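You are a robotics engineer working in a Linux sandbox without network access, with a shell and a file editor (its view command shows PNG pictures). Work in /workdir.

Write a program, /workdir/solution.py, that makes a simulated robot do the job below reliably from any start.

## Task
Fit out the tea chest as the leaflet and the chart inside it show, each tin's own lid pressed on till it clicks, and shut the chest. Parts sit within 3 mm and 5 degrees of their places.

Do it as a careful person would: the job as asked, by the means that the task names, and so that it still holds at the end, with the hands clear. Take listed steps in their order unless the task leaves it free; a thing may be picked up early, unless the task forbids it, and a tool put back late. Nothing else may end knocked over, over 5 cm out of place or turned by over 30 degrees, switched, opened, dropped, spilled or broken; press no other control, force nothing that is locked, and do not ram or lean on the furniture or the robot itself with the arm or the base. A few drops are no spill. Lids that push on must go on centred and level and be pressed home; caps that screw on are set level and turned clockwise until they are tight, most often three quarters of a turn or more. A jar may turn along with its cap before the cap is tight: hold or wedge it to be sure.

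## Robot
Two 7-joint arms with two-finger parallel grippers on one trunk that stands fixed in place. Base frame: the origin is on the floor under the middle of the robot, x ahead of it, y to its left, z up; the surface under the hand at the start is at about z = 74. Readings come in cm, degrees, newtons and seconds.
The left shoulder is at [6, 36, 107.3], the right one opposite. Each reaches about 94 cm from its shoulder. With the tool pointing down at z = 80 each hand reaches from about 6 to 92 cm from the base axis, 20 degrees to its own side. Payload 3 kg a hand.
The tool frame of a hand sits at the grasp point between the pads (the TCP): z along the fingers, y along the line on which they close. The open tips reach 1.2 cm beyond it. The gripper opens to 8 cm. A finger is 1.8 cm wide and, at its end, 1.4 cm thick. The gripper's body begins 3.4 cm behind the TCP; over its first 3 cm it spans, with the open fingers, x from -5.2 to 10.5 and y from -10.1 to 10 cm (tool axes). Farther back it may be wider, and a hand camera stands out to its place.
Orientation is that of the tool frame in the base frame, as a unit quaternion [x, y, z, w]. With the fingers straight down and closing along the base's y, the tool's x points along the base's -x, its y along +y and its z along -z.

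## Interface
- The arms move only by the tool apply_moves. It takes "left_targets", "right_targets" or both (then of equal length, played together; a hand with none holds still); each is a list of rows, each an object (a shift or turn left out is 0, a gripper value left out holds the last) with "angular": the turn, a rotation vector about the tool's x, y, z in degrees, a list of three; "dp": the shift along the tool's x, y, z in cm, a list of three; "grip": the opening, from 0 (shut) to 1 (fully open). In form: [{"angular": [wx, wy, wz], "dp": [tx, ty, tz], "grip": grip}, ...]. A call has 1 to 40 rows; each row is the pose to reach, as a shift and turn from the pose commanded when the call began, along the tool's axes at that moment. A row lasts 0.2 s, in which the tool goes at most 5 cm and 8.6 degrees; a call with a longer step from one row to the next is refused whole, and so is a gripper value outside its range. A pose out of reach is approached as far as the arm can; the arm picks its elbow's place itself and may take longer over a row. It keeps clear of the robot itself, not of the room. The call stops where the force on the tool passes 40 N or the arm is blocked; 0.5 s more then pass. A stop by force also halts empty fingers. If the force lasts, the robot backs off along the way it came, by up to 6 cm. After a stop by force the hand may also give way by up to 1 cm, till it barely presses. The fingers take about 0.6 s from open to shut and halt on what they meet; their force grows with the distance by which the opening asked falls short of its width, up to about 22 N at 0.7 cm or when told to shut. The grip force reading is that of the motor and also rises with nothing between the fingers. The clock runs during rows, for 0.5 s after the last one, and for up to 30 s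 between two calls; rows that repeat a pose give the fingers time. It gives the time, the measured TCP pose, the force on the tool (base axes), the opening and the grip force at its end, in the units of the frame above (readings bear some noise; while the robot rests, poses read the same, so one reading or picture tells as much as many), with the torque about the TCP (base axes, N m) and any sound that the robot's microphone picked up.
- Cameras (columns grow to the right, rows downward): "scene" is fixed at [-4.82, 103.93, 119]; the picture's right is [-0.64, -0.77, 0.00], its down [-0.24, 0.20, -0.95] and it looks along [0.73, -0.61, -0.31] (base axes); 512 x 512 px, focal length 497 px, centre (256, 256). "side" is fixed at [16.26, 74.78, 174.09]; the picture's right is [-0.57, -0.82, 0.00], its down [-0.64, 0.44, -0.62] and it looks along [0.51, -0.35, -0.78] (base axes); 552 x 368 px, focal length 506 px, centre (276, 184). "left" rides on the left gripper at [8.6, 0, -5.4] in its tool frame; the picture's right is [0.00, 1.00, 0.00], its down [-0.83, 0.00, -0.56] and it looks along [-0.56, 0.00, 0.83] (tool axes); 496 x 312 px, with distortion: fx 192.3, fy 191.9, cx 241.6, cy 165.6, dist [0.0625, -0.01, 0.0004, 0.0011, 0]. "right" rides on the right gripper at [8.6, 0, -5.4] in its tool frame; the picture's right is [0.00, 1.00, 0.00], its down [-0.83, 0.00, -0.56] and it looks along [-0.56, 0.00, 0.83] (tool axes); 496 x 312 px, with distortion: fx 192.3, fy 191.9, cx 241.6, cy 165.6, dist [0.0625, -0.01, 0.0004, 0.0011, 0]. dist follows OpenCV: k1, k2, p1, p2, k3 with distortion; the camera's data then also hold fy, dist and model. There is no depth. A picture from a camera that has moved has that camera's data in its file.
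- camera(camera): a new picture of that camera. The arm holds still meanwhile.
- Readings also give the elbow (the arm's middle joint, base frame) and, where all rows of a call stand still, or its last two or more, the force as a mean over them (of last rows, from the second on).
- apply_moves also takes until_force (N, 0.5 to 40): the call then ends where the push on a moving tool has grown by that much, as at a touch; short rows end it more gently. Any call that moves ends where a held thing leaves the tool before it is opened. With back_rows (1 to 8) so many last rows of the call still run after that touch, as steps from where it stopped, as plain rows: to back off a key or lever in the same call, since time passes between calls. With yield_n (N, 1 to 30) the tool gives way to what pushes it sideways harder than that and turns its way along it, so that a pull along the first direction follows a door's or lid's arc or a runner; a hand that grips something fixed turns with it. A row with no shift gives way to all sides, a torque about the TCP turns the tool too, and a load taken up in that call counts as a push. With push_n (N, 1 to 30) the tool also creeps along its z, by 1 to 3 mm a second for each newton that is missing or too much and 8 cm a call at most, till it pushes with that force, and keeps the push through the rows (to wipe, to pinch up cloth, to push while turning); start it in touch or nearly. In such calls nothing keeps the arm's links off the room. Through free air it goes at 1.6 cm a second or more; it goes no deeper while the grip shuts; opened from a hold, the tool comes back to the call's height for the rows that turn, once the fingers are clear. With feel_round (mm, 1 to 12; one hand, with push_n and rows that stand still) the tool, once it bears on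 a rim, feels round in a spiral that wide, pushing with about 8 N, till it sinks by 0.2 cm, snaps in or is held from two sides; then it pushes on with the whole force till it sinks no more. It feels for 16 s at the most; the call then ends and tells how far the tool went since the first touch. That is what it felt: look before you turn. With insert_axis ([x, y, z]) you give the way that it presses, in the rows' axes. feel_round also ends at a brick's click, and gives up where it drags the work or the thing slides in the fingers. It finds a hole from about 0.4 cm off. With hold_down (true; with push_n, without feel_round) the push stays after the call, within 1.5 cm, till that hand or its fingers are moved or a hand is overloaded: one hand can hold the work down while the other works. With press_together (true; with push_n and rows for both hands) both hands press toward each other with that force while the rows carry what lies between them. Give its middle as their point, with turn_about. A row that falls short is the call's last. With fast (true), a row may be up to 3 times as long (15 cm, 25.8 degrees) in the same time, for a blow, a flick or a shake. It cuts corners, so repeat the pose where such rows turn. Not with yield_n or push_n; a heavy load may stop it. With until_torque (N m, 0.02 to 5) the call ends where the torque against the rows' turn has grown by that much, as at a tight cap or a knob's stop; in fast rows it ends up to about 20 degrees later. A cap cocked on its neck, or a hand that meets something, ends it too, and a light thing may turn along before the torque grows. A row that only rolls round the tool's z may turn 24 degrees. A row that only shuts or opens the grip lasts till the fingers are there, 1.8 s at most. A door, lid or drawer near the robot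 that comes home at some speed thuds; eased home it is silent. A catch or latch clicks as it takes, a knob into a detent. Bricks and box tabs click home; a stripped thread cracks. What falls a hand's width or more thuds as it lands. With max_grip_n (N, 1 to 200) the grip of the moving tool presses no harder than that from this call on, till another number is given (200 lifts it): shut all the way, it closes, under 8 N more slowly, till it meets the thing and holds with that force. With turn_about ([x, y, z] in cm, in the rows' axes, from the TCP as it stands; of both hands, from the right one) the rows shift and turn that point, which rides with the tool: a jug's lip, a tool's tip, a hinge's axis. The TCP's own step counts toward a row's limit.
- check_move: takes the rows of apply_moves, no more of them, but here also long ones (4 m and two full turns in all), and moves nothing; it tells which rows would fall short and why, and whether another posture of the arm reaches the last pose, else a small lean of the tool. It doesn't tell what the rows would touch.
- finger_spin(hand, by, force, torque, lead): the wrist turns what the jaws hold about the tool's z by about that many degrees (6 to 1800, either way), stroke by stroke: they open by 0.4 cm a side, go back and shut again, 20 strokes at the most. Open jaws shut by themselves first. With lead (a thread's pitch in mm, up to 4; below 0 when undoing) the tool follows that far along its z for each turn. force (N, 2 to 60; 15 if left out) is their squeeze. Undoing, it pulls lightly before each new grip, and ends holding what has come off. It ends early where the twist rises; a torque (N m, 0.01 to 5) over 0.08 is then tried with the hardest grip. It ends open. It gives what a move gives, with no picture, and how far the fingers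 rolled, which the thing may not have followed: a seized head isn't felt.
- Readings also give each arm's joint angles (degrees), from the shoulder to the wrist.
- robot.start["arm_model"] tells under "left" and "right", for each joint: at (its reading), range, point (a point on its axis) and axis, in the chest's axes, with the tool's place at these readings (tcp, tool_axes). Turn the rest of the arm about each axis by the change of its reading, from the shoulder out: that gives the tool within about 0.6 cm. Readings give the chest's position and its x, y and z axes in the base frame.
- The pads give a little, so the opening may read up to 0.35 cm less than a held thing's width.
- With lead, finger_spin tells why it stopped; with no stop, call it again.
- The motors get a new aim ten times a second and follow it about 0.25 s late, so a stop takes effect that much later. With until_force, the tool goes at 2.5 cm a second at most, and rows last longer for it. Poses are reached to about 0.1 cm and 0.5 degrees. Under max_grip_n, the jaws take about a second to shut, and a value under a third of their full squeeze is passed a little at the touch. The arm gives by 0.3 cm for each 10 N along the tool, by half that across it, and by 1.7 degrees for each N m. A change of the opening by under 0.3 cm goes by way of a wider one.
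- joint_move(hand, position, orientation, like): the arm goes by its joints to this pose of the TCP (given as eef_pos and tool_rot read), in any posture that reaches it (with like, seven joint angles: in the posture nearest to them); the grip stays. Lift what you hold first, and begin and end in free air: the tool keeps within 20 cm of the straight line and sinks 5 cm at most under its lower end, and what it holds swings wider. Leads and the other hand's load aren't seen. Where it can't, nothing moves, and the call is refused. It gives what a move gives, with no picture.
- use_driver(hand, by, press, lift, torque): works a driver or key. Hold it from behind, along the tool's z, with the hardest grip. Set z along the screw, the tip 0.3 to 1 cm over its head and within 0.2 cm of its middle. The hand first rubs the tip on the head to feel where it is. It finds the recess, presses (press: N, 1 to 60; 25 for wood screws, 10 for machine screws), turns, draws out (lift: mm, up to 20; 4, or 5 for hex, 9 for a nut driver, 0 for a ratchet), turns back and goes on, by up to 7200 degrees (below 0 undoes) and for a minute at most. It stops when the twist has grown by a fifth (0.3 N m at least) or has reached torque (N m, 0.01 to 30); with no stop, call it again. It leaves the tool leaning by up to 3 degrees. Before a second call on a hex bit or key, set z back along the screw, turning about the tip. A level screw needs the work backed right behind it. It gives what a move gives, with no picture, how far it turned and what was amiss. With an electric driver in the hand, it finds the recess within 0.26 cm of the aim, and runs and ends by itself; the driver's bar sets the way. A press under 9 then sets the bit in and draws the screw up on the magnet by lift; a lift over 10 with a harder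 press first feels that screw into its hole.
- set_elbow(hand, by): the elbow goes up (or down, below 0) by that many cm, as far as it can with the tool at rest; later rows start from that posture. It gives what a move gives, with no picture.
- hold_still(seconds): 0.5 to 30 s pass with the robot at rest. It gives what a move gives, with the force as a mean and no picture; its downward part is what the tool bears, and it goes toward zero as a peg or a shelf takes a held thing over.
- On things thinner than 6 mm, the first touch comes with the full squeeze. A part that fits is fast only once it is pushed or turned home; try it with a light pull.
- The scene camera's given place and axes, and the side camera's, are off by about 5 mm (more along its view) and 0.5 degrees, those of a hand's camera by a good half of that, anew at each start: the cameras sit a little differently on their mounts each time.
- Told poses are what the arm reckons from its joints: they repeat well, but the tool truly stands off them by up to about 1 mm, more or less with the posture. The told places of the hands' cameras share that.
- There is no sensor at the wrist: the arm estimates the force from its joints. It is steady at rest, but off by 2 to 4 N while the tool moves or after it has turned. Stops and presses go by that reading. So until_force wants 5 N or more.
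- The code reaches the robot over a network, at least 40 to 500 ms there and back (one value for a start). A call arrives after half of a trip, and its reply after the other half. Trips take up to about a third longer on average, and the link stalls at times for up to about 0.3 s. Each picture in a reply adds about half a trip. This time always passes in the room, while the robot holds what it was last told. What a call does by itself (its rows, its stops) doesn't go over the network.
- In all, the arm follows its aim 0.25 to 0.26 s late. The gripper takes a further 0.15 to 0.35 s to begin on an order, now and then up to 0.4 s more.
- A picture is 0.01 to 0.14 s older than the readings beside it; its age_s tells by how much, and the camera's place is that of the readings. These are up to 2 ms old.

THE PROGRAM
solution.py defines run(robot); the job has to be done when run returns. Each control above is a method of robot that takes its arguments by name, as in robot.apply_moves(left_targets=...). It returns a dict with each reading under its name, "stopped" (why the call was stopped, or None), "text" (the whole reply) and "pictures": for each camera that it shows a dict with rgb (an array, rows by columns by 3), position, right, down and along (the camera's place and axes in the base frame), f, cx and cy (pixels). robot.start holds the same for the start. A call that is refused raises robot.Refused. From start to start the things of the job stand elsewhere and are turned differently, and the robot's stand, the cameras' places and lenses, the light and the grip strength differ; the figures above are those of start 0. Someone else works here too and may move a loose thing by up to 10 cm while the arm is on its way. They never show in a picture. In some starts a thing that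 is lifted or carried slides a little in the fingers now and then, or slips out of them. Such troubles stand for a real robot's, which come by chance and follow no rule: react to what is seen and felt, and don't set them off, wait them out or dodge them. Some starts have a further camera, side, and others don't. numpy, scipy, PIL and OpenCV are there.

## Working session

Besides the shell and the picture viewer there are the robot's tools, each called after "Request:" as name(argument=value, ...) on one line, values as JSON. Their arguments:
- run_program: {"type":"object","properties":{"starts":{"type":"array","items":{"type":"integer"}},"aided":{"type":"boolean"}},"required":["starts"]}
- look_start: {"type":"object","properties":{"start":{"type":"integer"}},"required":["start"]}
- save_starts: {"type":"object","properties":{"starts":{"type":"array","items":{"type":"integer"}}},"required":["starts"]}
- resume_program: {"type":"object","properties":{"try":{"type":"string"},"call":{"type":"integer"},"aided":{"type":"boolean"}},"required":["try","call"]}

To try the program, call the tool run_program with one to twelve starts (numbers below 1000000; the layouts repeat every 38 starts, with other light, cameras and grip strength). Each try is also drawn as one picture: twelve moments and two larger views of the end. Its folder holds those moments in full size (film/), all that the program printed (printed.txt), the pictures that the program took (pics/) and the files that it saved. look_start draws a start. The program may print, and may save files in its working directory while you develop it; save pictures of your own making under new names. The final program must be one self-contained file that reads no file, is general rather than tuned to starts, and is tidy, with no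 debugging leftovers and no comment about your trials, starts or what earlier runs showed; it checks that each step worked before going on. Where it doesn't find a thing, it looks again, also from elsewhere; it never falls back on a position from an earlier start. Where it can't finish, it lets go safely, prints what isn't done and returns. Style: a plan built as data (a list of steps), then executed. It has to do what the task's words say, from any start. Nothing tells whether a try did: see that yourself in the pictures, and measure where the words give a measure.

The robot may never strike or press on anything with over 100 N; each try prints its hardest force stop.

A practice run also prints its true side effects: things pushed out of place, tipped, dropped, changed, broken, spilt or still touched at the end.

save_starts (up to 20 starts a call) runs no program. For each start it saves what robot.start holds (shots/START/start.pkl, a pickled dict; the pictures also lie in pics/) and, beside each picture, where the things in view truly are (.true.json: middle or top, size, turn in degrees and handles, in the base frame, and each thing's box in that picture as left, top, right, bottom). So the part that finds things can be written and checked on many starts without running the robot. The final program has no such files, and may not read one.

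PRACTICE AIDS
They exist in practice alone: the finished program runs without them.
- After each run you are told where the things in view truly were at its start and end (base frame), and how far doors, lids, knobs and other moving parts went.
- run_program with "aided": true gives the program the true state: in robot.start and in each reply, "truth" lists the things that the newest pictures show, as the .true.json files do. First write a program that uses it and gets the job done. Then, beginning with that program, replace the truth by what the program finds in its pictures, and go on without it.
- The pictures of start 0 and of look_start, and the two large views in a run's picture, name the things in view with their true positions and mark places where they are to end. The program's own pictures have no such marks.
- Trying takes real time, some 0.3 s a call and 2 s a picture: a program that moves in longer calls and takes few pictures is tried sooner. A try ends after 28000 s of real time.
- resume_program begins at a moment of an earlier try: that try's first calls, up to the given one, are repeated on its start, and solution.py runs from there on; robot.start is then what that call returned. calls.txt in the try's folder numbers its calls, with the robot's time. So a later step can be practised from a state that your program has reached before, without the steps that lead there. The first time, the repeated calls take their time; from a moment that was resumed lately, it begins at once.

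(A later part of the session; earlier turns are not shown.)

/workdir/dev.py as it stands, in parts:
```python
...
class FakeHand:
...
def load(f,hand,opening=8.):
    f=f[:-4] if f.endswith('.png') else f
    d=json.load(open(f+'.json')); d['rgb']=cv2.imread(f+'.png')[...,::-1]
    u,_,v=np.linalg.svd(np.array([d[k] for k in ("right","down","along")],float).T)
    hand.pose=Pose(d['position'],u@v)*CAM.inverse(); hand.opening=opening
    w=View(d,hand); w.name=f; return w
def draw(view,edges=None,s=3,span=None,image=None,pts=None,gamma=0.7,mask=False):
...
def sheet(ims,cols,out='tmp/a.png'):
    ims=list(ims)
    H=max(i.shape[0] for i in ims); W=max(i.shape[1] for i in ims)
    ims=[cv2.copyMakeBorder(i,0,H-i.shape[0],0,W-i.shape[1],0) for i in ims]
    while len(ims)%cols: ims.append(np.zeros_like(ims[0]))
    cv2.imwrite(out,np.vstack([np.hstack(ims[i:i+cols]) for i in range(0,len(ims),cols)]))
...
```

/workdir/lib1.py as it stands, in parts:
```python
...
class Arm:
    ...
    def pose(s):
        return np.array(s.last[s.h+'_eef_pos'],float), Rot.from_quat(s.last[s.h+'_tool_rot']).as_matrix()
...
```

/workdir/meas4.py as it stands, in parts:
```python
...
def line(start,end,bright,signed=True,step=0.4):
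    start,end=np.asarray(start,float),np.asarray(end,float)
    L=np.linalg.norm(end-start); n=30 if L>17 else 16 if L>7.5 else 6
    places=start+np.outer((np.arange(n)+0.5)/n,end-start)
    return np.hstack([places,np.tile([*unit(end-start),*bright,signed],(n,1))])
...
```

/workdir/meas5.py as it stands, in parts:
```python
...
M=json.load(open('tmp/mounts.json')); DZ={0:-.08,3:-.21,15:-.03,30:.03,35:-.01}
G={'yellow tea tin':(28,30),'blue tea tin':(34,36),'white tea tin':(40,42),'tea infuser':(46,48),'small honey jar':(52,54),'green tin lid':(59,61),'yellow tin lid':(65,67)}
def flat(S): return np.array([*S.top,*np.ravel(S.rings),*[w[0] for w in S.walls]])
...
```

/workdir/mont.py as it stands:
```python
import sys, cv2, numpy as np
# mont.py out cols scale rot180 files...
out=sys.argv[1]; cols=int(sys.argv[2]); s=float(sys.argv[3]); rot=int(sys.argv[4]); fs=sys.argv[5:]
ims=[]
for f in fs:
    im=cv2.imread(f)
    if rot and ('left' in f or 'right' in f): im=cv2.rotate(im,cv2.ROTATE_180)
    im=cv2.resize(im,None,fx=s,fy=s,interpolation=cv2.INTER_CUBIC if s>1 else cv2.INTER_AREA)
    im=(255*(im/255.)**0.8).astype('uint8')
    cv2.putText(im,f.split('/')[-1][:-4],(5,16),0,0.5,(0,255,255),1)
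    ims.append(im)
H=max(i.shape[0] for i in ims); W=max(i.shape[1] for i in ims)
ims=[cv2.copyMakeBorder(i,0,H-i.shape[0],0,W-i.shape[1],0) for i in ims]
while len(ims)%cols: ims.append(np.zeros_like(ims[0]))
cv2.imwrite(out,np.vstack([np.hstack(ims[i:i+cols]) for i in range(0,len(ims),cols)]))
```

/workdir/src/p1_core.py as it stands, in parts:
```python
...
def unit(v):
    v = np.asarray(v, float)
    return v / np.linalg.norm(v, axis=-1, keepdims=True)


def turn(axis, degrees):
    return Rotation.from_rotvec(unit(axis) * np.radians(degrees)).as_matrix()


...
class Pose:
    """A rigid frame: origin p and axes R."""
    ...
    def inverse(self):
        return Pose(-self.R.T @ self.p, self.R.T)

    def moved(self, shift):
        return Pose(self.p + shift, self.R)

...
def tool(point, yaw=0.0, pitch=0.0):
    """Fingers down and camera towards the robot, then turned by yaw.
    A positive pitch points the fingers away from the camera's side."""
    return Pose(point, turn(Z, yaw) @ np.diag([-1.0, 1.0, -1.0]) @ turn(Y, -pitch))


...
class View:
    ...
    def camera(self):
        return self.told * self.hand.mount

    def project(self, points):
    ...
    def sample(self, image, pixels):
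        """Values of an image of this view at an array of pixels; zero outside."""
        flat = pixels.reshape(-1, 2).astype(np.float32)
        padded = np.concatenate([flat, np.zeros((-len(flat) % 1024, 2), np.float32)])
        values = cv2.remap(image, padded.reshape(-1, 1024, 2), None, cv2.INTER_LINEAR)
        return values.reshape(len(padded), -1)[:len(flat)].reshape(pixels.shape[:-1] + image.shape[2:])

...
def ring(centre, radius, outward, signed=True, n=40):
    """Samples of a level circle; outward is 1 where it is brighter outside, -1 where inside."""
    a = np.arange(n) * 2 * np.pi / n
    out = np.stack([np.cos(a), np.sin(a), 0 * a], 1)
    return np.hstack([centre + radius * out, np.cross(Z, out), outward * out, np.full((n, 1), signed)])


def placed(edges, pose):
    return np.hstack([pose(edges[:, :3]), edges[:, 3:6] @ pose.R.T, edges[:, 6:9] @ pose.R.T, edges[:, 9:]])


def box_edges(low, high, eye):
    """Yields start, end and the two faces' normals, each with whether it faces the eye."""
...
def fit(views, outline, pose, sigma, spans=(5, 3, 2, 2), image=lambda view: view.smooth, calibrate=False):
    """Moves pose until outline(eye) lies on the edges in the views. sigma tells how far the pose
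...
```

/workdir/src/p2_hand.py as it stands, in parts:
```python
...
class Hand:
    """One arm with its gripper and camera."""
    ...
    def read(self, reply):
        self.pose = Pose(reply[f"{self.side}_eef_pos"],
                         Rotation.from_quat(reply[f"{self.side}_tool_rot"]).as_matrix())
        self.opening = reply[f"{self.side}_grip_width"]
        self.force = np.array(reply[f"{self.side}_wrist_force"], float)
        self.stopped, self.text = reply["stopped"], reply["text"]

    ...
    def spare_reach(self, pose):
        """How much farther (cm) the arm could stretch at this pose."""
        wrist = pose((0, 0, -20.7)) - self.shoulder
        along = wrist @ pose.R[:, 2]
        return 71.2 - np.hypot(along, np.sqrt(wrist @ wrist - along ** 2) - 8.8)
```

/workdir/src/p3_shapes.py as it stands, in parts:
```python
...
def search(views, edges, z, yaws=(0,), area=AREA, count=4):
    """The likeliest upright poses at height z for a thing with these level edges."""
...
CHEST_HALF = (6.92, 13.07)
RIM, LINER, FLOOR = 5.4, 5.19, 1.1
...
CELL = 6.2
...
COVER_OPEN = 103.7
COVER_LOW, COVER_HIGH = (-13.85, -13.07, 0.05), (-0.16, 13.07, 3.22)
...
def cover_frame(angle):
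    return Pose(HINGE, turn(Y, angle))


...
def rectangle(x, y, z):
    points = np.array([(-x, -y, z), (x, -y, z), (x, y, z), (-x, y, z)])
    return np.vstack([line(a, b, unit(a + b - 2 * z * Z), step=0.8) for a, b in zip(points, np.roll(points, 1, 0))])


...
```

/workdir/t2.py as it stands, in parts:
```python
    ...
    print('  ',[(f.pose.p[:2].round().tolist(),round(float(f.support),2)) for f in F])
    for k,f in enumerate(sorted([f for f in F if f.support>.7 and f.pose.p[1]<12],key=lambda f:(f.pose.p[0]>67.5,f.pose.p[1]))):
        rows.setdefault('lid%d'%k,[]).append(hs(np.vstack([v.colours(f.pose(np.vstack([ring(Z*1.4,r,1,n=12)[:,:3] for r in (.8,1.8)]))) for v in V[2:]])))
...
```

```bash
cd /workdir; sed -i 's/if d<1:/if d<.6 and f.support>.35:/; s/f.support>.7 and/f.support>.6 and/' t2.py; python t2.py
```

```text
0 ['small 0.1 0.67', 'blue  0.2 0.66', 'purpl 0.1 0.73', '? 8.7 0.08', 'red t 0.2 0.81', 'yello 1.0 0.20', 'tea i 0.3 0.49', 'white 0.1 0.84', 'green 0.3 0.56', 'yello 0.1 0.84', '? 2.2 0.00', '? 2.3 0.17']
   [([62.0, 6.0], 0.79), ([62.0, -3.0], 0.84), ([71.0, 6.0], 0.9), ([62.0, -12.0], 0.91), ([71.0, -3.0], 0.95), ([70.0, -13.0], 0.95), ([64.0, 58.0], 0.46), ([64.0, 49.0], 0.75), ([65.0, 48.0], 0.22), ([87.0, 58.0], 0.31)]
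3 ['yello 0.8 0.17', 'blue  0.3 0.71', 'small 0.1 0.71', 'purpl 0.3 0.72', 'red t 0.1 0.76', '? 7.8 0.00', 'green 0.4 0.57', 'tea i 0.5 0.45', 'yello 0.2 0.83', '? 3.2 0.00', 'white 0.1 0.76', '? 6.8 0.14']
   [([61.0, 4.0], 0.89), ([62.0, -6.0], 0.86), ([69.0, 4.0], 0.81), ([70.0, -4.0], 0.91), ([71.0, -14.0], 0.96), ([63.0, -15.0], 0.94), ([66.0, 48.0], 0.22), ([66.0, 58.0], 0.35), ([88.0, 68.0], 0.4), ([66.0, 68.0], 0.22)]
15 ['blue  0.3 0.62', 'small 0.3 0.75', 'red t 0.1 0.85', '? 8.6 0.00', 'purpl 0.3 0.68', 'tea i 0.2 0.54', 'yello 1.3 0.26', '? 2.5 0.00', 'green 0.2 0.69', 'white 0.2 0.92', 'yello 0.1 0.88', '? 2.5 0.13']
   [([64.0, 6.0], 0.78), ([63.0, -3.0], 0.89), ([72.0, 5.0], 0.94), ([62.0, -13.0], 0.94), ([70.0, -14.0], 0.95), ([71.0, -4.0], 0.93), ([64.0, 58.0], 0.51), ([64.0, 49.0], 0.59), ([64.0, 67.0], 0.14), ([66.0, 48.0], 0.14)]
30 ['blue  0.3 0.65', '? 8.6 0.30', 'small 0.3 0.68', 'red t 0.2 0.86', 'purpl 0.3 0.75', 'yello 1.3 0.24', 'tea i 0.3 0.43', 'green 0.6 0.58', 'white 0.3 0.91', '? 2.3 0.00', 'yello 0.2 0.83', '? 2.1 0.25']
   [([64.0, 7.0], 0.8), ([62.0, -2.0], 0.9), ([72.0, 5.0], 0.92), ([61.0, -11.0], 0.9), ([71.0, -4.0], 0.92), ([69.0, -13.0], 0.94), ([64.0, 58.0], 0.52), ([64.0, 50.0], 0.51), ([64.0, 67.0], 0.11), ([66.0, 58.0], 0.22)]
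35 ['blue  0.4 0.64', 'purpl 0.4 0.69', 'small 0.3 0.71', 'yello 1.2 0.18', 'red t 0.2 0.79', '? 8.2 0.00', 'tea i 0.1 0.52', 'green 0.3 0.58', '? 2.6 0.00', 'white 0.2 0.85', 'yello 0.2 0.87', '? 6.7 0.00']
   [([63.0, 5.0], 0.84), ([62.0, -4.0], 0.9), ([72.0, 5.0], 0.9), ([62.0, -13.0], 0.94), ([70.0, -14.0], 0.96), ([71.0, -4.0], 0.93), ([64.0, 49.0], 0.4), ([66.0, 58.0], 0.22), ([64.0, 67.0], 0.07), ([62.0, 51.0], 0.29)]
small hone  29 0.83  50 /  38 0.79 125 |  27 0.81  42 /  39 0.78 119 |  30 0.86  52 /  38 0.78 118 |  29 0.84  60 /  37 0.78 132 |  26 0.81  65 /  37 0.75 148
blue tea t 290 0.08  45 /  33 0.50  45 | 325 0.09  37 /  35 0.44  43 | 239 0.19  50 /  33 0.44  45 | 247 0.18  55 /  34 0.46  52 | 263 0.13  60 /  30 0.42  62
purple tea 349 0.29  52 /  34 0.51  49 | 346 0.26  44 /  34 0.44  48 | 326 0.34  55 /  30 0.43  50 | 333 0.31  65 /  33 0.46  57 | 331 0.29  64 /  31 0.42  62
red tea ti  11 0.73  59 /  33 0.52  49 |   8 0.75  56 /  34 0.45  47 |   7 0.76  62 /  32 0.44  48 |   8 0.75  72 /  32 0.47  55 |   9 0.66  72 /  31 0.43  59
tea infuse  30 0.30  52 /  40 0.28  41 |  34 0.35  48 /  55 0.14  36 |  30 0.38  45 /  42 0.18  38 |  25 0.45  52 /  44 0.25  40 |  32 0.26  62 /  38 0.18  36
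white tea   32 0.28  68 /  34 0.49  56 |  36 0.21  61 /  34 0.44  55 |  31 0.20  68 /  33 0.44  54 |  34 0.21  81 /  33 0.46  62 |  28 0.20  83 /  31 0.41  66
green tea   78 0.46  38 /  33 0.47  61 |  83 0.43  36 /  34 0.42  59 |  73 0.43  38 /  32 0.42  57 |  92 0.41  46 /  30 0.39  73
yellow tea  36 0.80  58 /  33 0.48  61 |  41 0.82  63 /  34 0.43  59 |  42 0.86  81 /  32 0.43  57 |  38 0.79  80 /  32 0.45  65 |  36 0.79  68 /  30 0.41  76
lid0         6 0.80 128 |   5 0.79 125 |   4 0.78 129 |   5 0.78 136 |   4 0.76 163
lid1        42 0.20 164 |  47 0.14 163 |  41 0.14 164 |  39 0.17 179 |  35 0.12 211
lid2        39 0.72 158 |  42 0.74 168 |  40 0.72 156 |  40 0.71 173 |  41 0.68 215
lid3       214 0.61  97 | 215 0.65 104 | 216 0.65 105 | 215 0.63 109 | 218 0.65 140
lid4       115 0.52  98 | 119 0.48  99 | 119 0.49  96 | 116 0.51 106 | 119 0.47 122
lid5       297 0.44 100 | 287 0.44 110 | 288 0.49 106 | 293 0.46 113 | 287 0.47 146
(0, 0)     111 0.61  47 | 113 0.64  29 | 120 0.53  56 | 115 0.53  63 | 116 0.53  54
(0, 1)       6 0.88  67 |   5 0.89  52 |   4 0.85  64 |   5 0.85  70 |   4 0.83  75
(0, 2)      40 0.95  72 |  40 0.95  70 |  41 0.94  74 |  40 0.94  89 |  40 0.92  91
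(0, 3)      36 0.28  51 |  32 0.28  43 |  34 0.16  58 |  34 0.17  77 |  29 0.14  78
(1, 0)     213 0.68  70 | 214 0.73  59 | 216 0.70  86 | 215 0.67  91 | 216 0.69  81
(1, 1)      38 0.24 121 |  40 0.20 110 |  38 0.17 113 |  36 0.21 125 |  33 0.18 124
(1, 2)     302 0.57  57 | 293 0.58  62 | 292 0.60  57 | 297 0.55  65 | 293 0.57  69
(1, 3)      30 0.92  90 |  31 0.94  88 |  30 0.92  88 |  30 0.89 113 |  29 0.87 111
paper       35 0.35  86 |  38 0.32  78 |  37 0.26  89 |  37 0.30 106 |  34 0.26 101
```

```bash
cd /workdir; cat >> src/p3_shapes.py <<'E'


@dataclass(frozen=True)
class Plate:
    """A divider; its frame lies in the middle of its lower edge, with y along it."""
    length: float
    slots: tuple        # middle, lower and upper end of each
    height: float = 4.0
    radius: float = 0.3

    def template(self):
        return rectangle(self.radius, self.length / 2, self.height)

    def outline(self, eye, hidden=0.0):
        """The edges above the height hidden."""
        x, y, edges = self.radius, self.length / 2, []
        for start, end, ((n1, facing1), (n2, facing2)) in box_edges((-x, -y, hidden), (x, y, self.height), eye):
            if (facing1 > 0) != (facing2 > 0) and not (hidden and end[2] == hidden):
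                edges.append(line(start, end, n1 + n2, False, step=0.3 if start[1] == end[1] else 0.5))
        for middle, low, high in self.slots:
            if abs(eye[0]) > 2 * abs(eye[1] - middle):
                for side in (-1, 1):
                    place = np.array([x * np.sign(eye[0] * side * (eye[1] - middle)) * -1, middle + side * 0.35, 0])
                    edges.append(line(place + Z * max(low, hidden + 0.4), place + Z * high, Y, False, step=0.3))
        return np.vstack(edges)


LONG = Plate(24.9, tuple((y, 2.4, 3.6) for y in (-CELL, 0, CELL)))
SHORT = Plate(12.5, ())

# The parts tray's frame lies on the table under its middle, with x towards the long divider.
TRAY_HALF = (15.35, 14.2)
TRAY_TOP = 0.9
E
cat > meas6.py <<'E'
from dev import *
M=json.load(open('tmp/mounts.json')); DZ={0:-.08,3:-.21,15:-.03,30:.03,35:-.01}; ims=[]
for s in DZ:
    h=FakeHand(M[str(s)]); fs=sorted(glob.glob(f'runs/007_start{s}/pics/*_left.png'))[1:]
    V=[load(f,h) for f in fs[2:4]+fs[-2:]+[fs[-4]]]
    c=search(V[:2],rectangle(*TRAY_HALF,TRAY_TOP),74+DZ[s],np.arange(-45,45,3),count=3)
    F=[fit(V[:2],lambda e:rectangle(*TRAY_HALF,TRAY_TOP),p,(1,1,0,0,0,3),spans=(6,4,3,2)) for p in c]
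    print(s,[(f.pose.p[:2].round(1).tolist(),round(f.pose.yaw,1),round(float(f.support),2)) for f in F])
    T=F[0].pose; R=rectangle(*TRAY_HALF,TRAY_TOP)
    print('  sides',[(T.inverse()*fit(V,lambda e:R[R[:,6:8]@d>.9],T,(abs(d[0]),abs(d[1]),0,0,0,0),spans=(4,3,2)).pose).p[:2].round(2).tolist() for d in np.array([(1,0),(-1,0),(0,1),(0,-1)])])
    D=[t for t in json.load(open(f'shots/{s}/pics/000_scene.true.json'))['things'] if 'divider' in t['name']]
    print('  truth',[T.inverse()(t['centre'])[:2].round(2).tolist() for t in D]); E=[];o=[]
    for t,S in zip(D,(LONG,SHORT,SHORT,SHORT)):
        f=fit(V[1:4],lambda e:S.outline(e,1.2),Pose.flat(*t['centre'][:2],74.9+DZ[s],T.yaw),(.3,.5,0,0,0,1),spans=(3,2,1.5)); r=T.inverse()*f.pose
        o.append((r.p[:2].round(2).tolist(),round(r.yaw,1),round(float(f.support),2))); E.append((S,f.pose))
    print('  fit',o)
    if s in (3,35):
        for v in V[2:4]: ims.append(draw(v,np.vstack([placed(S.outline(P.inverse()(v.camera.p),1.2),P) for S,P in E]+[placed(R,T)]),3,1.5)[100:700,300:1250])
sheet(ims,2)
E
python meas6.py
```

```text
0 [([73.6, -3.2], np.float64(-2.0), 0.59), ([68.2, -3.4], np.float64(-0.2), 0.26), ([76.0, -3.6], np.float64(-0.8), 0.36)]
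  sides [[0.3, -0.0], [-0.03, -0.0], [0.0, -0.02], [0.0, -0.53]]
  truth [[13.89, -0.21], [8.92, 7.32], [8.95, -7.69], [3.88, -0.26]]
  fit [([13.95, -0.28], np.float64(-0.4), 0.58), ([8.87, 7.23], np.float64(0.2), 0.87), ([8.87, -7.8], np.float64(0.2), 0.91), ([3.83, -0.28], np.float64(0.1), 0.95)]
3 [([73.2, -4.0], np.float64(6.8), 0.5), ([70.5, -4.3], np.float64(6.9), 0.17), ([69.6, -4.8], np.float64(5.9), 0.38)]
  sides [[0.25, -0.0], [-0.05, 0.0], [0.0, -0.01], [0.0, -0.54]]
  truth [[13.84, -0.25], [8.8, 7.3], [8.81, -7.71], [3.77, -0.26]]
  fit [([13.82, -0.34], np.float64(-0.2), 0.47), ([8.79, 7.14], np.float64(0.2), 0.9), ([8.82, -7.86], np.float64(0.1), 0.94), ([3.76, -0.37], np.float64(0.1), 0.84)]
15 [([74.2, -4.5], np.float64(-6.8), 0.58), ([68.4, 29.6], np.float64(0.1), 0.31), ([69.3, -3.9], np.float64(-6.9), 0.26)]
  sides [[0.32, 0.0], [-0.02, -0.0], [0.0, -0.06], [0.0, -0.56]]
  truth [[13.73, -0.4], [8.8, 7.17], [8.77, -7.84], [3.76, -0.38]]
  fit [([13.82, -0.37], np.float64(0.3), 0.46), ([8.9, 7.18], np.float64(-0.1), 0.94), ([8.87, -7.85], np.float64(-0.0), 0.93), ([3.86, -0.33], np.float64(-0.1), 0.99)]
30 [([73.6, -4.2], np.float64(-8.4), 0.59), ([70.7, -3.2], np.float64(-7.9), 0.41), ([76.1, -4.5], np.float64(-10.0), 0.31)]
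  sides [[0.23, 0.0], [-0.06, -0.0], [0.0, 0.49], [0.0, 0.01]]
  truth [[13.69, 0.25], [8.75, 7.71], [8.74, -7.25], [3.7, 0.19]]
  fit [([13.85, 0.2], np.float64(0.2), 0.54), ([8.87, 7.73], np.float64(0.0), 0.91), ([8.84, -7.27], np.float64(-0.0), 0.93), ([3.83, 0.22], np.float64(0.0), 0.99)]
35 [([73.9, -4.4], np.float64(-4.6), 0.49), ([70.7, -4.0], np.float64(-5.3), 0.35), ([76.3, -4.8], np.float64(-3.2), 0.36)]
  sides [[0.31, 0.0], [-0.02, 0.0], [0.0, -0.05], [0.0, -0.55]]
  truth [[13.75, -0.54], [8.73, 6.98], [8.74, -7.97], [3.71, -0.45]]
  fit [([13.91, -0.38], np.float64(0.0), 0.65), ([8.9, 7.13], np.float64(0.2), 0.9), ([8.89, -7.86], np.float64(-0.0), 0.95), ([3.87, -0.36], np.float64(-0.0), 0.96)]
```

View /workdir/tmp/a.png

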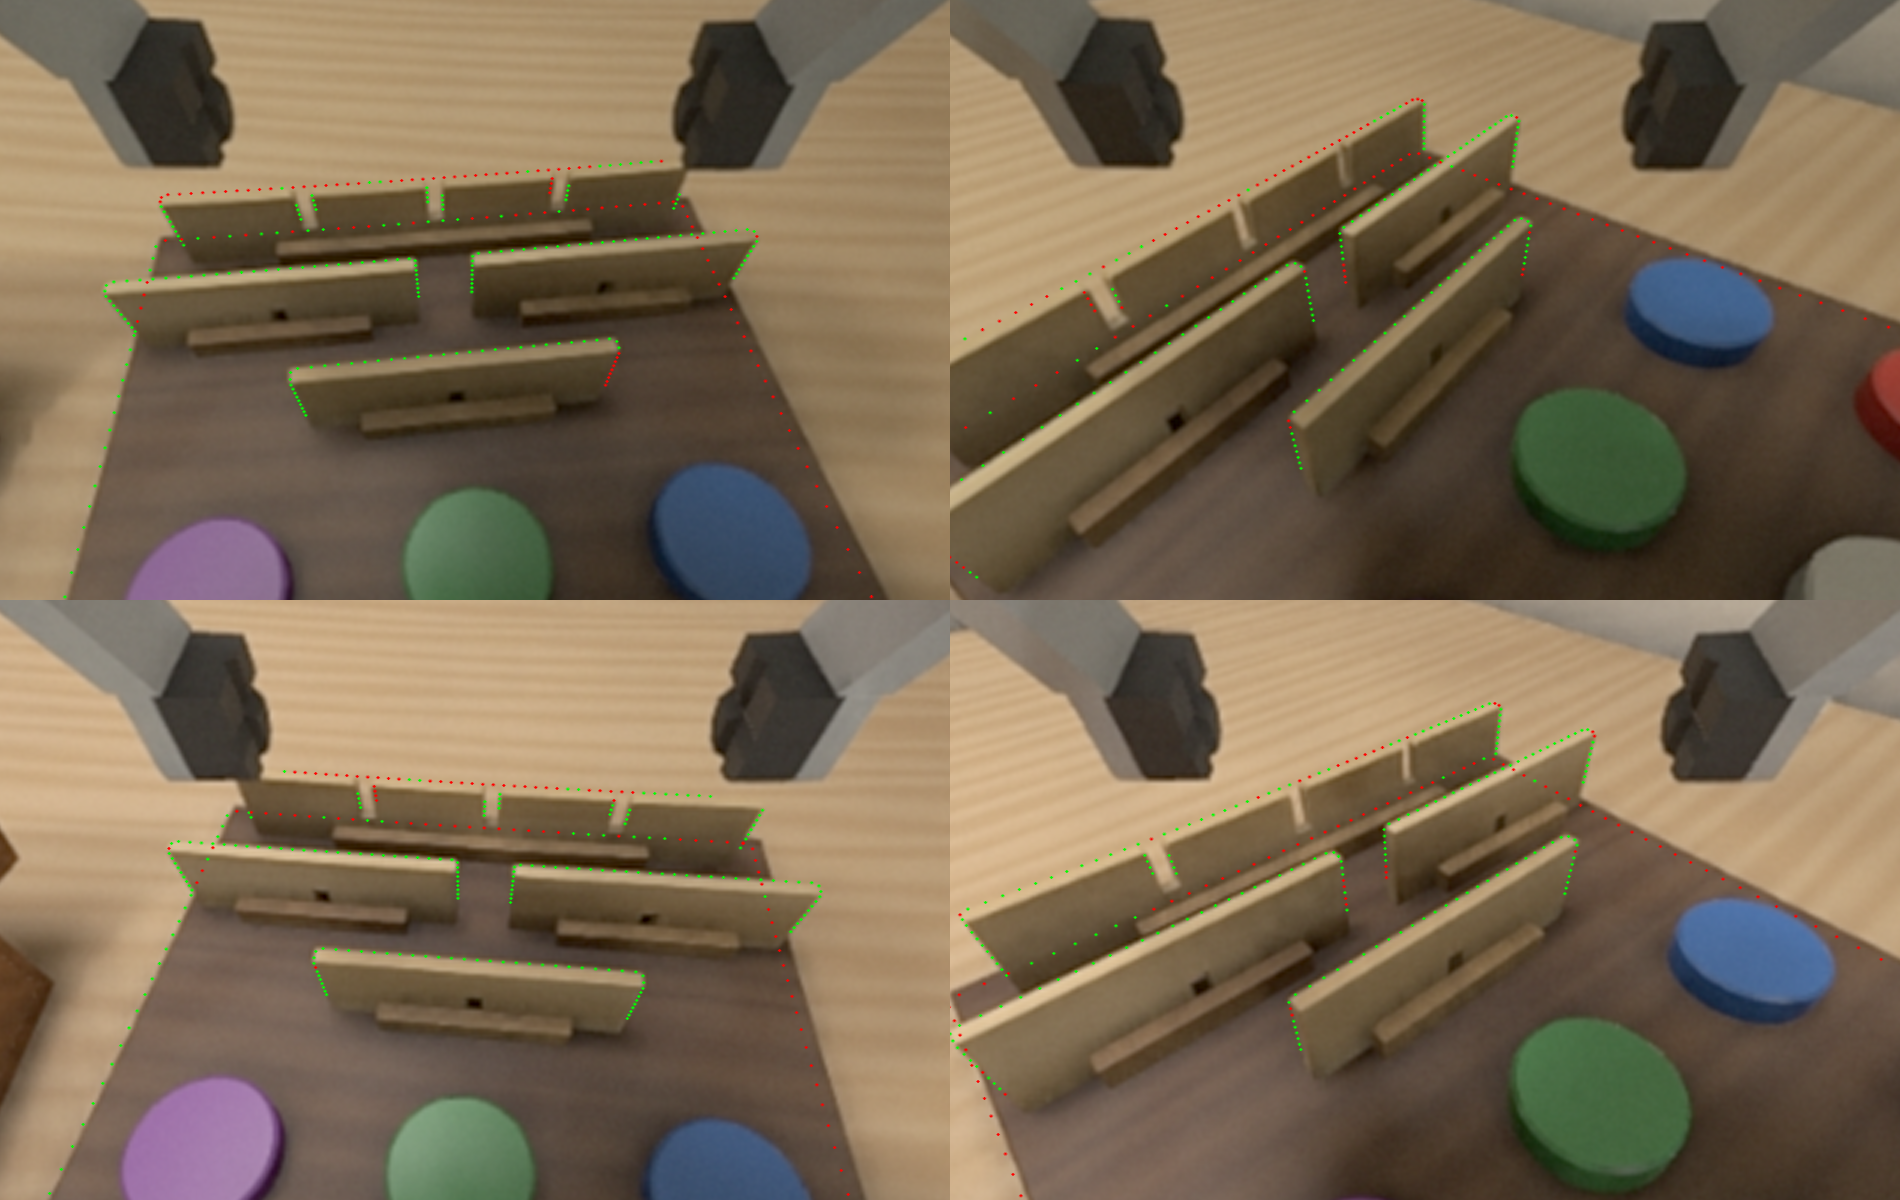

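```bash
cd /workdir; python mont.py tmp/a.png 2 2 1 runs/004_start0/pics/{004,006,008}_left.png runs/007_start35/pics/046_left.png
```

```text
(no output)
```

View /workdir/tmp/a.png

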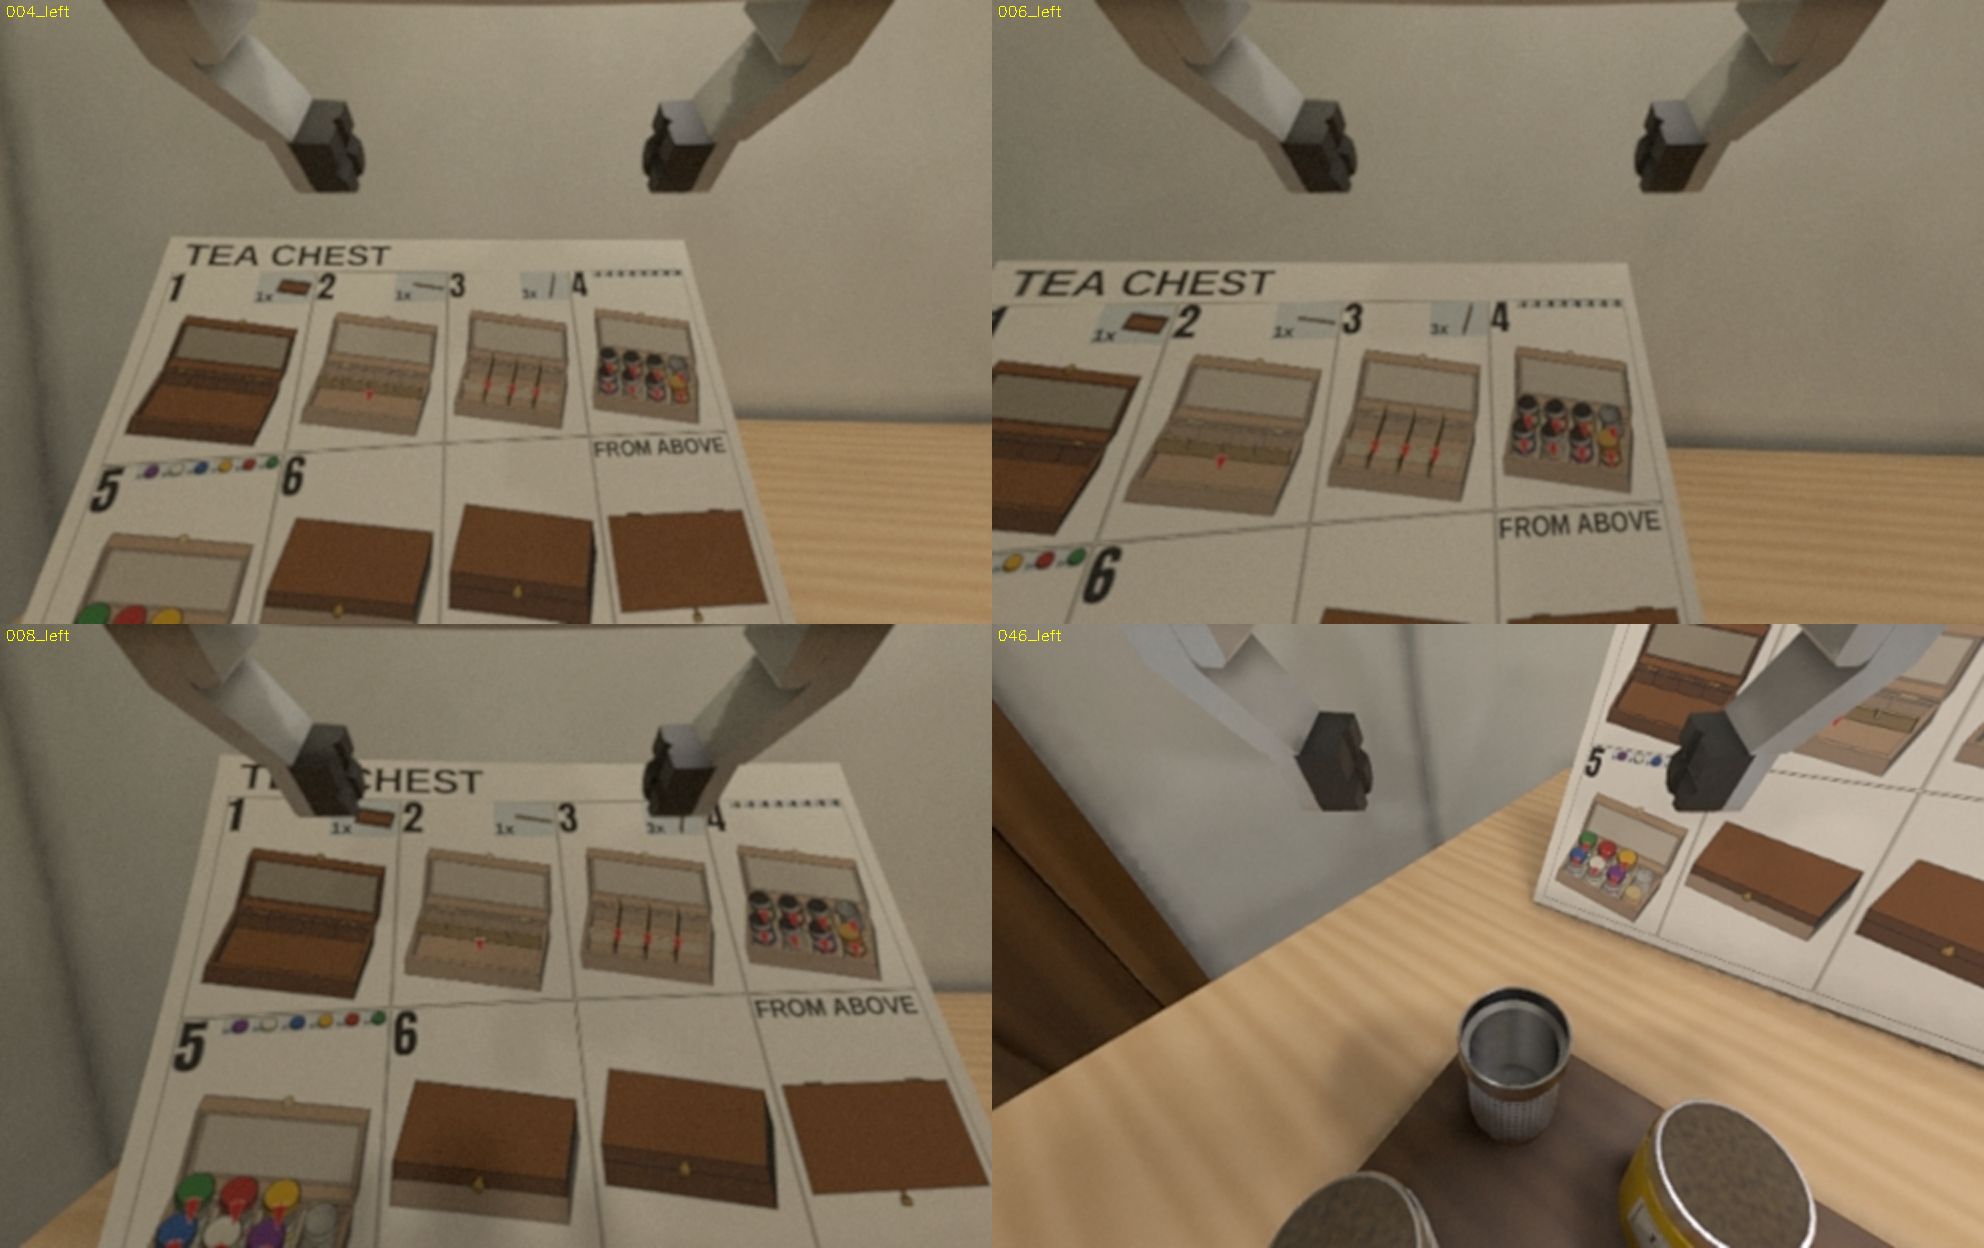

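```bash
cd /workdir; python - <<'E'
s=open('src/p3_shapes.py').read()
i=s.index('@dataclass(frozen=True)\nclass Round')
s=s[:i]+'''def block(low, high, step):
    """Points all over the faces of a box."""
    axes = [np.linspace(a, b, int(np.ceil((b - a) / step)) + 1) for a, b in zip(low, high)]
    points = np.stack(np.meshgrid(*axes), -1).reshape(-1, 3)
    return points[np.any(np.isclose(points, low) | np.isclose(points, high), 1)]


@dataclass(frozen=True)
class Box:
    low: tuple
    high: tuple

    def gap(self, points):
        return np.max(np.maximum(self.low - points, points - self.high), -1)


@dataclass(frozen=True)
class Round:
    """A turned thing; its frame lies in the middle of its foot."""
    height: float
    radius: float
    top: tuple          # radius and height of the top's edge
    rings: tuple        # the same for the edges that show on the near side
    walls: tuple        # radius, lower and upper end of its straight parts

    def gap(self, points):
        return np.maximum(np.hypot(points[..., 0], points[..., 1]) - self.radius,
                          np.abs(points[..., 2] - self.height / 2) - self.height / 2)

    def points(self):
        return np.vstack([ring(Z * z, self.radius, 1, n=16)[:, :3] for z in (0, self.height)])

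    def template(self):
        return np.vstack([ring(Z * z, r, 1, n=24) for r, z in (self.top, *self.rings)])

    def outline(self, eye, hidden=0.0):
        """The edges above the height hidden."""
        edges, reach = [ring(Z * self.top[1], self.top[0], 1, False)], np.hypot(*eye[:2])
        for r, z in self.rings:
            samples = ring(Z * z, r, 1, False)
            edges.append(samples[samples[:, 6:8] @ eye[:2] > r + 0.15 * reach])
        for r, low, high in self.walls:
            if reach > 1.5 * r:
                for side in (-1, 1):
                    out = turn(Z, side * np.degrees(np.arccos(r / reach))) @ unit(eye * (1, 1, 0))
                    edges.append(line(r * out + Z * low, r * out + Z * high, out, False, step=0.3))
        edges = np.vstack(edges)
        return edges[edges[:, 2] >= hidden]


@dataclass(frozen=True)
class Plate:
    """A divider; its frame lies in the middle of its lower edge, with y along it."""
    length: float
    slots: tuple        # where its upper edge is slotted
    offset: float       # how far from its middle it is gripped
    height: float = 4.0
    radius: float = 0.3

    def bounds(self, hidden=0.0):
        return (-self.radius, -self.length / 2, hidden), (self.radius, self.length / 2, self.height)

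    def gap(self, points):
        return Box(*self.bounds()).gap(points)

    def points(self):
        return block(*self.bounds(), 2.0)

    def template(self):
        return rectangle(self.radius, self.length / 2, self.height)

    def outline(self, eye, hidden=0.0):
        """The edges above the height hidden."""
        edges = []
        for start, end, ((n1, facing1), (n2, facing2)) in box_edges(*self.bounds(hidden), eye):
            step = 0.3 if start[1] == end[1] else 0.5
            if (facing1 > 0) != (facing2 > 0) and not (hidden and end[2] == hidden):
                edges.append(line(start, end, n1 + n2, False, step))
            elif facing1 > 0.3 and n2[2] > 0 and facing2 > 0.3:
                edges.append(line(start, end, n2, True, step))
        for middle in self.slots:
            if abs(eye[0]) > 2 * abs(eye[1] - middle):
                for side in (-1, 1):
                    x, y = -self.radius * np.sign(eye[0] * side * (eye[1] - middle)), middle + 0.35 * side
                    edges.append(line((x, y, 2.4), (x, y, 3.7), Y, False, 0.3))
        return np.vstack(edges)


TIN = Round(6.2, 2.5, (2.19, 6.25), ((2.27, 4.94), (2.5, 0.11)), ((2.52, 0.4, 4.8),))
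JAR = Round(6.4, 2.4, (2.27, 6.4), ((2.27, 5.32), (2.35, 0.22)), ((2.37, 0.6, 4.2),))
INFUSER = Round(6.6, 2.5, (2.37, 6.61), ((2.28, 4.88),), ((2.49, 5.5, 6.4), (2.25, 0.8, 4.0)))
LID = Round(1.4, 2.65, (2.62, 1.35), ((2.59, 0.05),), ((2.6, 0.2, 1.2),))
LONG = Plate(24.9, (-CELL, 0, CELL), 1.7)
SHORT = Plate(12.5, (), 2.0)
CHEST_BOX = Box((-CHEST_HALF[0], -CHEST_HALF[1], 0), (*CHEST_HALF, RIM))
COVER_BOX = Box(COVER_LOW, COVER_HIGH)
KNOB = np.array([-14.9, 0, 1.3])
KNOB_BOX = Box(KNOB - (0.5, 0.8, 0.8), KNOB + (1.0, 0.8, 0.8))

# The parts tray's frame lies on the table under its middle, with x towards the long divider.
TRAY_HALF = (15.5, 14.5)
TRAY_TOP = 0.9
RAIL_HEIGHT = 1.0
HOLDERS = {"long divider": (13.73, 0), "first short divider": (3.7, 0),
           "second short divider": (8.73, 7.5), "third short divider": (8.73, -7.5)}

HAND_BODY = np.vstack([block((-1.7, -10.1, -10), (1.7, 10.1, -3.4), 1.2),
                       block((-2.5, -8.0, -10), (2.5, 8.0, -3.4), 1.5),
                       block((-3.15, -5.0, -10), (3.15, 5.0, -3.4), 1.5),
                       block((-5.2, -1.3, -8), (-3.15, 1.3, -3.4), 1.5),
                       block((6.0, -2.2, -9), (10.3, 2.2, -4.0), 1.2),
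                       block((-4.5, -4.5, -22), (4.5, 4.5, -10), 2.3)])
FINGER = np.vstack([block((-0.9, 0, -0.6), (0.9, 1.4, 1.2), 0.6), block((-1.0, 0.9, -3.4), (1.0, 2.5, -1.2), 0.8)])


def hand_points(opening):
    finger = FINGER + Y * opening / 2
    return np.vstack([HAND_BODY, finger, finger * (1, -1, 1)])
'''
open('src/p3_shapes.py','w').write(s)
E
cat > t3.py <<'E'
from dev import *
class R: start={'chest position':[0,0,107.3]}
def mk(side):
    h=Hand.__new__(Hand); h.shoulder=np.array([6,36 if side=='left' else -36,107.3]); return h
L,Rt=mk('left'),mk('right')
cells={'green':40,'red':40,'yellow':-40,'infuser':None,'blue':40,'white':40,'purple':-40,'honey':-40}
for s in range(38):
    T=json.load(open(f'shots/{s}/pics/000_scene.true.json'))['things']
    t=[t for t in T if t['name']=='tea chest'][0]; C=Pose.flat(*t['centre'][:2],74,t['yaw']+90); cov=C*cover_frame(COVER_OPEN)
    obs={'chest':(C,CHEST_BOX),'cover':(cov,COVER_BOX)}; it={}
    for k in cells:
        tt=[t for t in T if k in t['name'] and 'lid' not in t['name']]
        if tt: t=tt[0]; it[k]=obs[k]=(Pose.flat(*t['centre'][:2],74.9,t['yaw']+90),INFUSER if k=='infuser' else JAR if k=='honey' else TIN)
    def gap(p,op,skip=()):
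        P=p(hand_points(op)); return min((S.gap(q.inverse()(P)).min(),n) for n,(q,S) in obs.items() if n not in skip)
    D=[t for t in T if 'divider' in t['name']]
    o=[]
    for p,yaw in (((0,1.7,4.6),-90),((-2,6.2,4.6),0)):
        g=gap(C*tool(p,yaw,15),2,('chest','cover')); o.append('%.1f%s'%(g[0],g[1][:2]))
    for k,(q,S) in it.items():
        yaw=q.yaw+cells[k] if cells[k] else 25
        g=tool(q.p+Z*(S.height-.3),yaw,16); w=min(gap(g.moved(Z*z),7,(k,)) for z in (0,4,8)); o.append('%s %.1f%s/%.0f'%(k[:2],w[0],w[1][:2],L.spare_reach(g)) if w[0]<1 or L.spare_reach(g)<2 else ''); del obs[k]
    if len(D)==4:
        ty=D[0]['yaw']+90
        for d in range(0,20):
            sp=[L.spare_reach(Pose.flat(*t['centre'][:2],74.9,ty)*tool((-d,S.offset,3.5),-90,15)) for t,S in zip(D,(LONG,SHORT,SHORT,SHORT))]
            if min(sp)>.5: break
        o.append('pull %d R%.1f'%(d,Rt.spare_reach(Pose.flat(*D[3]['centre'][:2],74,ty)*tool((0,-2.5,2.5),90,8))))
    o.append('knob %.1f'%L.spare_reach(tool(cov(KNOB),C.yaw,10)))
    print(s,C.p[:2].round(),round(C.yaw),len(it),' '.join(x for x in o if x))
E
python t3.py
```

```text
0 [74. 28.] 13 8 5.4gr 4.6bl gr 0.9bl/16 ye 0.5in/4 in 0.9ho/3 wh 0.7pu/11 pull 10 R2.9 knob 3.3
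1 [74. 27.] -3 8 5.8gr 3.4gr gr 0.9bl/16 ye 0.5in/4 in 0.9ho/3 wh 0.7pu/11 pull 11 R4.1 knob 3.4
2 [75. 28.] 14 8 5.0gr 4.4gr gr 1.0bl/16 ye 0.5in/4 in 0.9ho/3 wh 0.7pu/11 pull 11 R3.0 knob 2.8
3 [69. 28.] 0 8 4.6gr 2.1bl gr -0.5co/16 ye 0.5in/4 in 0.9ho/3 wh 0.7pu/11 pull 9 R2.7 knob 7.8
4 [70. 28.] -15 8 4.9gr 2.6gr gr 0.9bl/16 ye 0.5in/4 in 0.9ho/3 wh 0.7pu/11 pull 10 R2.4 knob 7.3
5 [72. 27.] -15 8 5.7gr 2.9gr gr 0.9bl/16 ye 0.5in/4 in 0.9ho/3 wh 0.7pu/11 pull 12 R3.5 knob 4.8
6 [70. 29.] 11 8 5.0bl 2.6bl gr -1.5co/16 ye 0.5in/4 in 0.9ho/3 wh 0.7pu/11 pull 11 R3.0 knob 7.5
7 [68. 26.] 10 8 7.8bl 5.6bl gr -0.8co/16 ye 0.5in/4 in 0.9ho/3 wh 0.7pu/10 pull 11 R3.2 knob 8.7
8 [68. 28.] -2 8 5.0bl 2.2bl gr -0.4co/16 ye 0.5in/4 in 0.9ho/3 wh 0.7pu/11 pull 9 R2.2 knob 8.8
9 [74. 30.] 11 8 4.2gr 3.6gr gr 0.8bl/16 ye 0.6in/4 in 0.9ho/2 wh 0.7pu/10 pull 11 R2.6 knob 3.9
10 [76. 28.] 5 8 6.3gr 4.2gr gr 0.9bl/14 ye 0.5in/3 in 0.9ho/3 wh 0.7pu/11 pull 10 R3.3 knob 1.3
11 [74. 30.] -2 8 4.6gr 2.3gr gr 0.8bl/16 ye 0.5in/4 in 0.9ho/2 wh 0.7pu/10 pull 12 R3.6 knob 3.0
12 [74. 28.] 1 8 5.4gr 3.1gr gr 0.9bl/16 ye 0.5in/4 in 0.9ho/3 wh 0.7pu/11 pull 11 R2.7 knob 2.7
13 [69. 27.] -23 8 6.0gr 3.1gr gr 0.9bl/16 ye 0.5in/4 in 0.9ho/3 wh 0.7pu/11 pull 11 R3.0 knob 7.9
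14 [75. 30.] -1 8 4.6gr 2.3gr gr 0.8bl/16 ye 0.5in/4 in 0.9ho/2 wh 0.7pu/10 pull 12 R3.6 knob 1.9
15 [69. 29.] 4 8 4.3bl 1.8bl gr -1.5co/16 ye 0.5in/4 in 0.9ho/3 wh 0.7pu/11 pull 12 R3.5 knob 8.1
16 [70. 28.] 1 8 5.3gr 3.0bl gr -0.3co/16 ye 0.5in/4 in 0.9ho/3 wh 0.7pu/11 pull 10 R1.6 knob 7.3
17 [72. 28.] -10 8 5.3gr 3.0gr gr 0.9bl/16 ye 0.5in/4 in 0.9ho/3 wh 0.7pu/11 pull 11 R2.7 knob 5.2
18 [71. 28.] -10 8 4.9gr 2.6gr gr 0.9bl/16 ye 0.5in/4 in 0.9ho/3 wh 0.7pu/11 pull 11 R2.2 knob 6.3
19 [69. 28.] -13 8 5.6gr 3.3gr gr 0.9bl/16 ye 0.5in/4 in 0.9ho/3 wh 0.7pu/11 pull 11 R2.1 knob 7.7
20 [75. 30.] 5 8 4.1gr 2.0gr gr 0.8bl/16 ye 0.6in/4 in 0.9ho/3 wh 0.7pu/11 pull 11 R3.0 knob 2.6
21 [75. 29.] -7 8 3.8gr 1.0gr gr 0.9bl/16 ye 0.5in/4 in 0.9ho/3 wh 0.7pu/11 pull 12 R3.4 knob 1.9
22 [69. 27.] -5 8 7.0gr 4.4bl gr 0.8bl/16 ye 0.5in/4 in 0.9ho/3 wh 0.7pu/10 pull 10 R2.7 knob 7.4
23 [73. 28.] -18 8 4.8gr 1.5gr gr 0.9bl/16 ye 0.5in/4 in 0.9ho/3 wh 0.7pu/11 pull 11 R3.0 knob 4.4
24 [70. 28.] 3 8 4.9gr 2.7bl gr -0.7co/16 ye 0.5in/4 in 0.9ho/3 wh 0.7pu/11 pull 12 R3.4 knob 7.4
25 [76. 25.] 17 8 7.3gr 6.4gr gr 0.8bl/16 ye 0.6in/4 in 0.9ho/3 wh 0.7pu/11 pull 12 R3.4 knob 0.9
26 [75. 28.] 2 8 4.6gr 2.3gr gr 0.9bl/16 ye 0.5in/4 in 0.9ho/3 wh 0.7pu/11 pull 10 R3.1 knob 1.9
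27 [72. 28.] 0 8 5.7gr 3.6gr gr 0.9bl/16 ye 0.5in/4 in 0.9ho/3 wh 0.7pu/10 pull 10 R2.7 knob 4.7
28 [75. 26.] 23 8 7.0gr 6.7bl gr -0.2co/16 ye 0.5in/4 in 0.9ho/3 wh 0.7pu/11 pull 11 R3.8 knob 3.0
29 [74. 28.] 12 8 6.0gr 4.8bl gr 0.3co/15 ye 0.6in/4 in 0.9ho/3 wh 0.7pu/11 pull 11 R3.1 knob 3.4
30 [70. 29.] -5 8 4.0gr 2.2bl gr 0.9bl/16 ye 0.5in/4 in 0.9ho/3 wh 0.7pu/11 pull 11 R3.9 knob 6.7
31 [70. 26.] -5 8 6.6gr 3.9bl gr 0.8bl/16 ye 0.6in/4 in 0.9ho/3 wh 0.7pu/11 pull 12 R3.7 knob 6.4
32 [68. 28.] 16 8 6.7bl 5.2bl gr -1.5co/16 ye 0.5in/4 in 0.9ho/3 wh 0.7pu/10 pull 10 R2.3 knob 9.2
33 [69. 29.] -8 8 4.4gr 2.3bl gr 0.9bl/16 ye 0.5in/4 in 0.9ho/3 wh 0.7pu/11 pull 11 R2.4 knob 7.6
34 [71. 28.] 2 8 5.0gr 3.1bl gr 0.9bl/16 ye 0.5in/4 in 0.9ho/3 wh 0.7pu/11 pull 11 R2.8 knob 5.8
35 [72. 27.] 3 8 6.2gr 4.6bl gr 0.9bl/16 ye 0.5in/4 in 0.9ho/3 wh 0.7pu/11 pull 12 R3.5 knob 4.8
36 [69. 29.] 2 8 4.5gr 2.1bl gr -0.9co/16 ye 0.5in/4 in 0.9ho/3 wh 0.7pu/11 pull 11 R3.6 knob 7.9
37 [76. 29.] -3 8 4.7gr 2.4gr gr 0.8bl/14 ye 0.6in/3 in 0.9ho/2 wh 0.7pu/11 pull 11 R3.0 knob 0.7
```

```bash
cd /workdir; cat > t4.py <<'E'
from dev import *
M=json.load(open('tmp/mounts.json')); DZ={0:-.08,3:-.21,15:-.03,30:.03,35:-.01}
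G=['yellow tea tin','blue tea tin','white tea tin','tea infuser','small honey jar']; ims=[]
for s in (3,35):
    h=FakeHand(M[str(s)]); fs=sorted(glob.glob(f'runs/007_start{s}/pics/*_left.png'))[1:]
    T={t['name']:t for t in json.load(open(f'shots/{s}/pics/000_scene.true.json'))['things']}
    for k,n in enumerate(G):
        if k==3: continue
        S=JAR if k==4 else TIN; V=[load(f,h) for f in fs[9+2*k:11+2*k]]
        P=fit(V,S.outline,Pose.flat(*T[n]['centre'][:2],74.9+DZ[s],T[n]['yaw']+90),(.5,.5,.1,0,0,0)).pose
        for v in V:
            a=np.radians(np.arange(-80,120,.5)); z=np.arange(6.2,0,-.025)
            Q=np.stack(np.broadcast_arrays(-S.radius*np.cos(a)[None],-S.radius*np.sin(a)[None],z[:,None]),-1)
            im=(255*(v.sample(v.rgb,v.project(P(Q)))[...,::-1]/255)**.6).astype('uint8').copy()
            for d in range(-80,120,20): cv2.line(im,((d+80)*2,0),((d+80)*2,8),(0,255,255)); cv2.putText(im,str(d),((d+80)*2-8,20),0,.35,(0,255,255))
            for zz in range(1,6): cv2.line(im,(0,int((6.2-zz)*40)),(10,int((6.2-zz)*40)),(0,255,255))
            ims.append(im)
sheet(ims,4)
E
python t4.py
```

```text
(no output)
```

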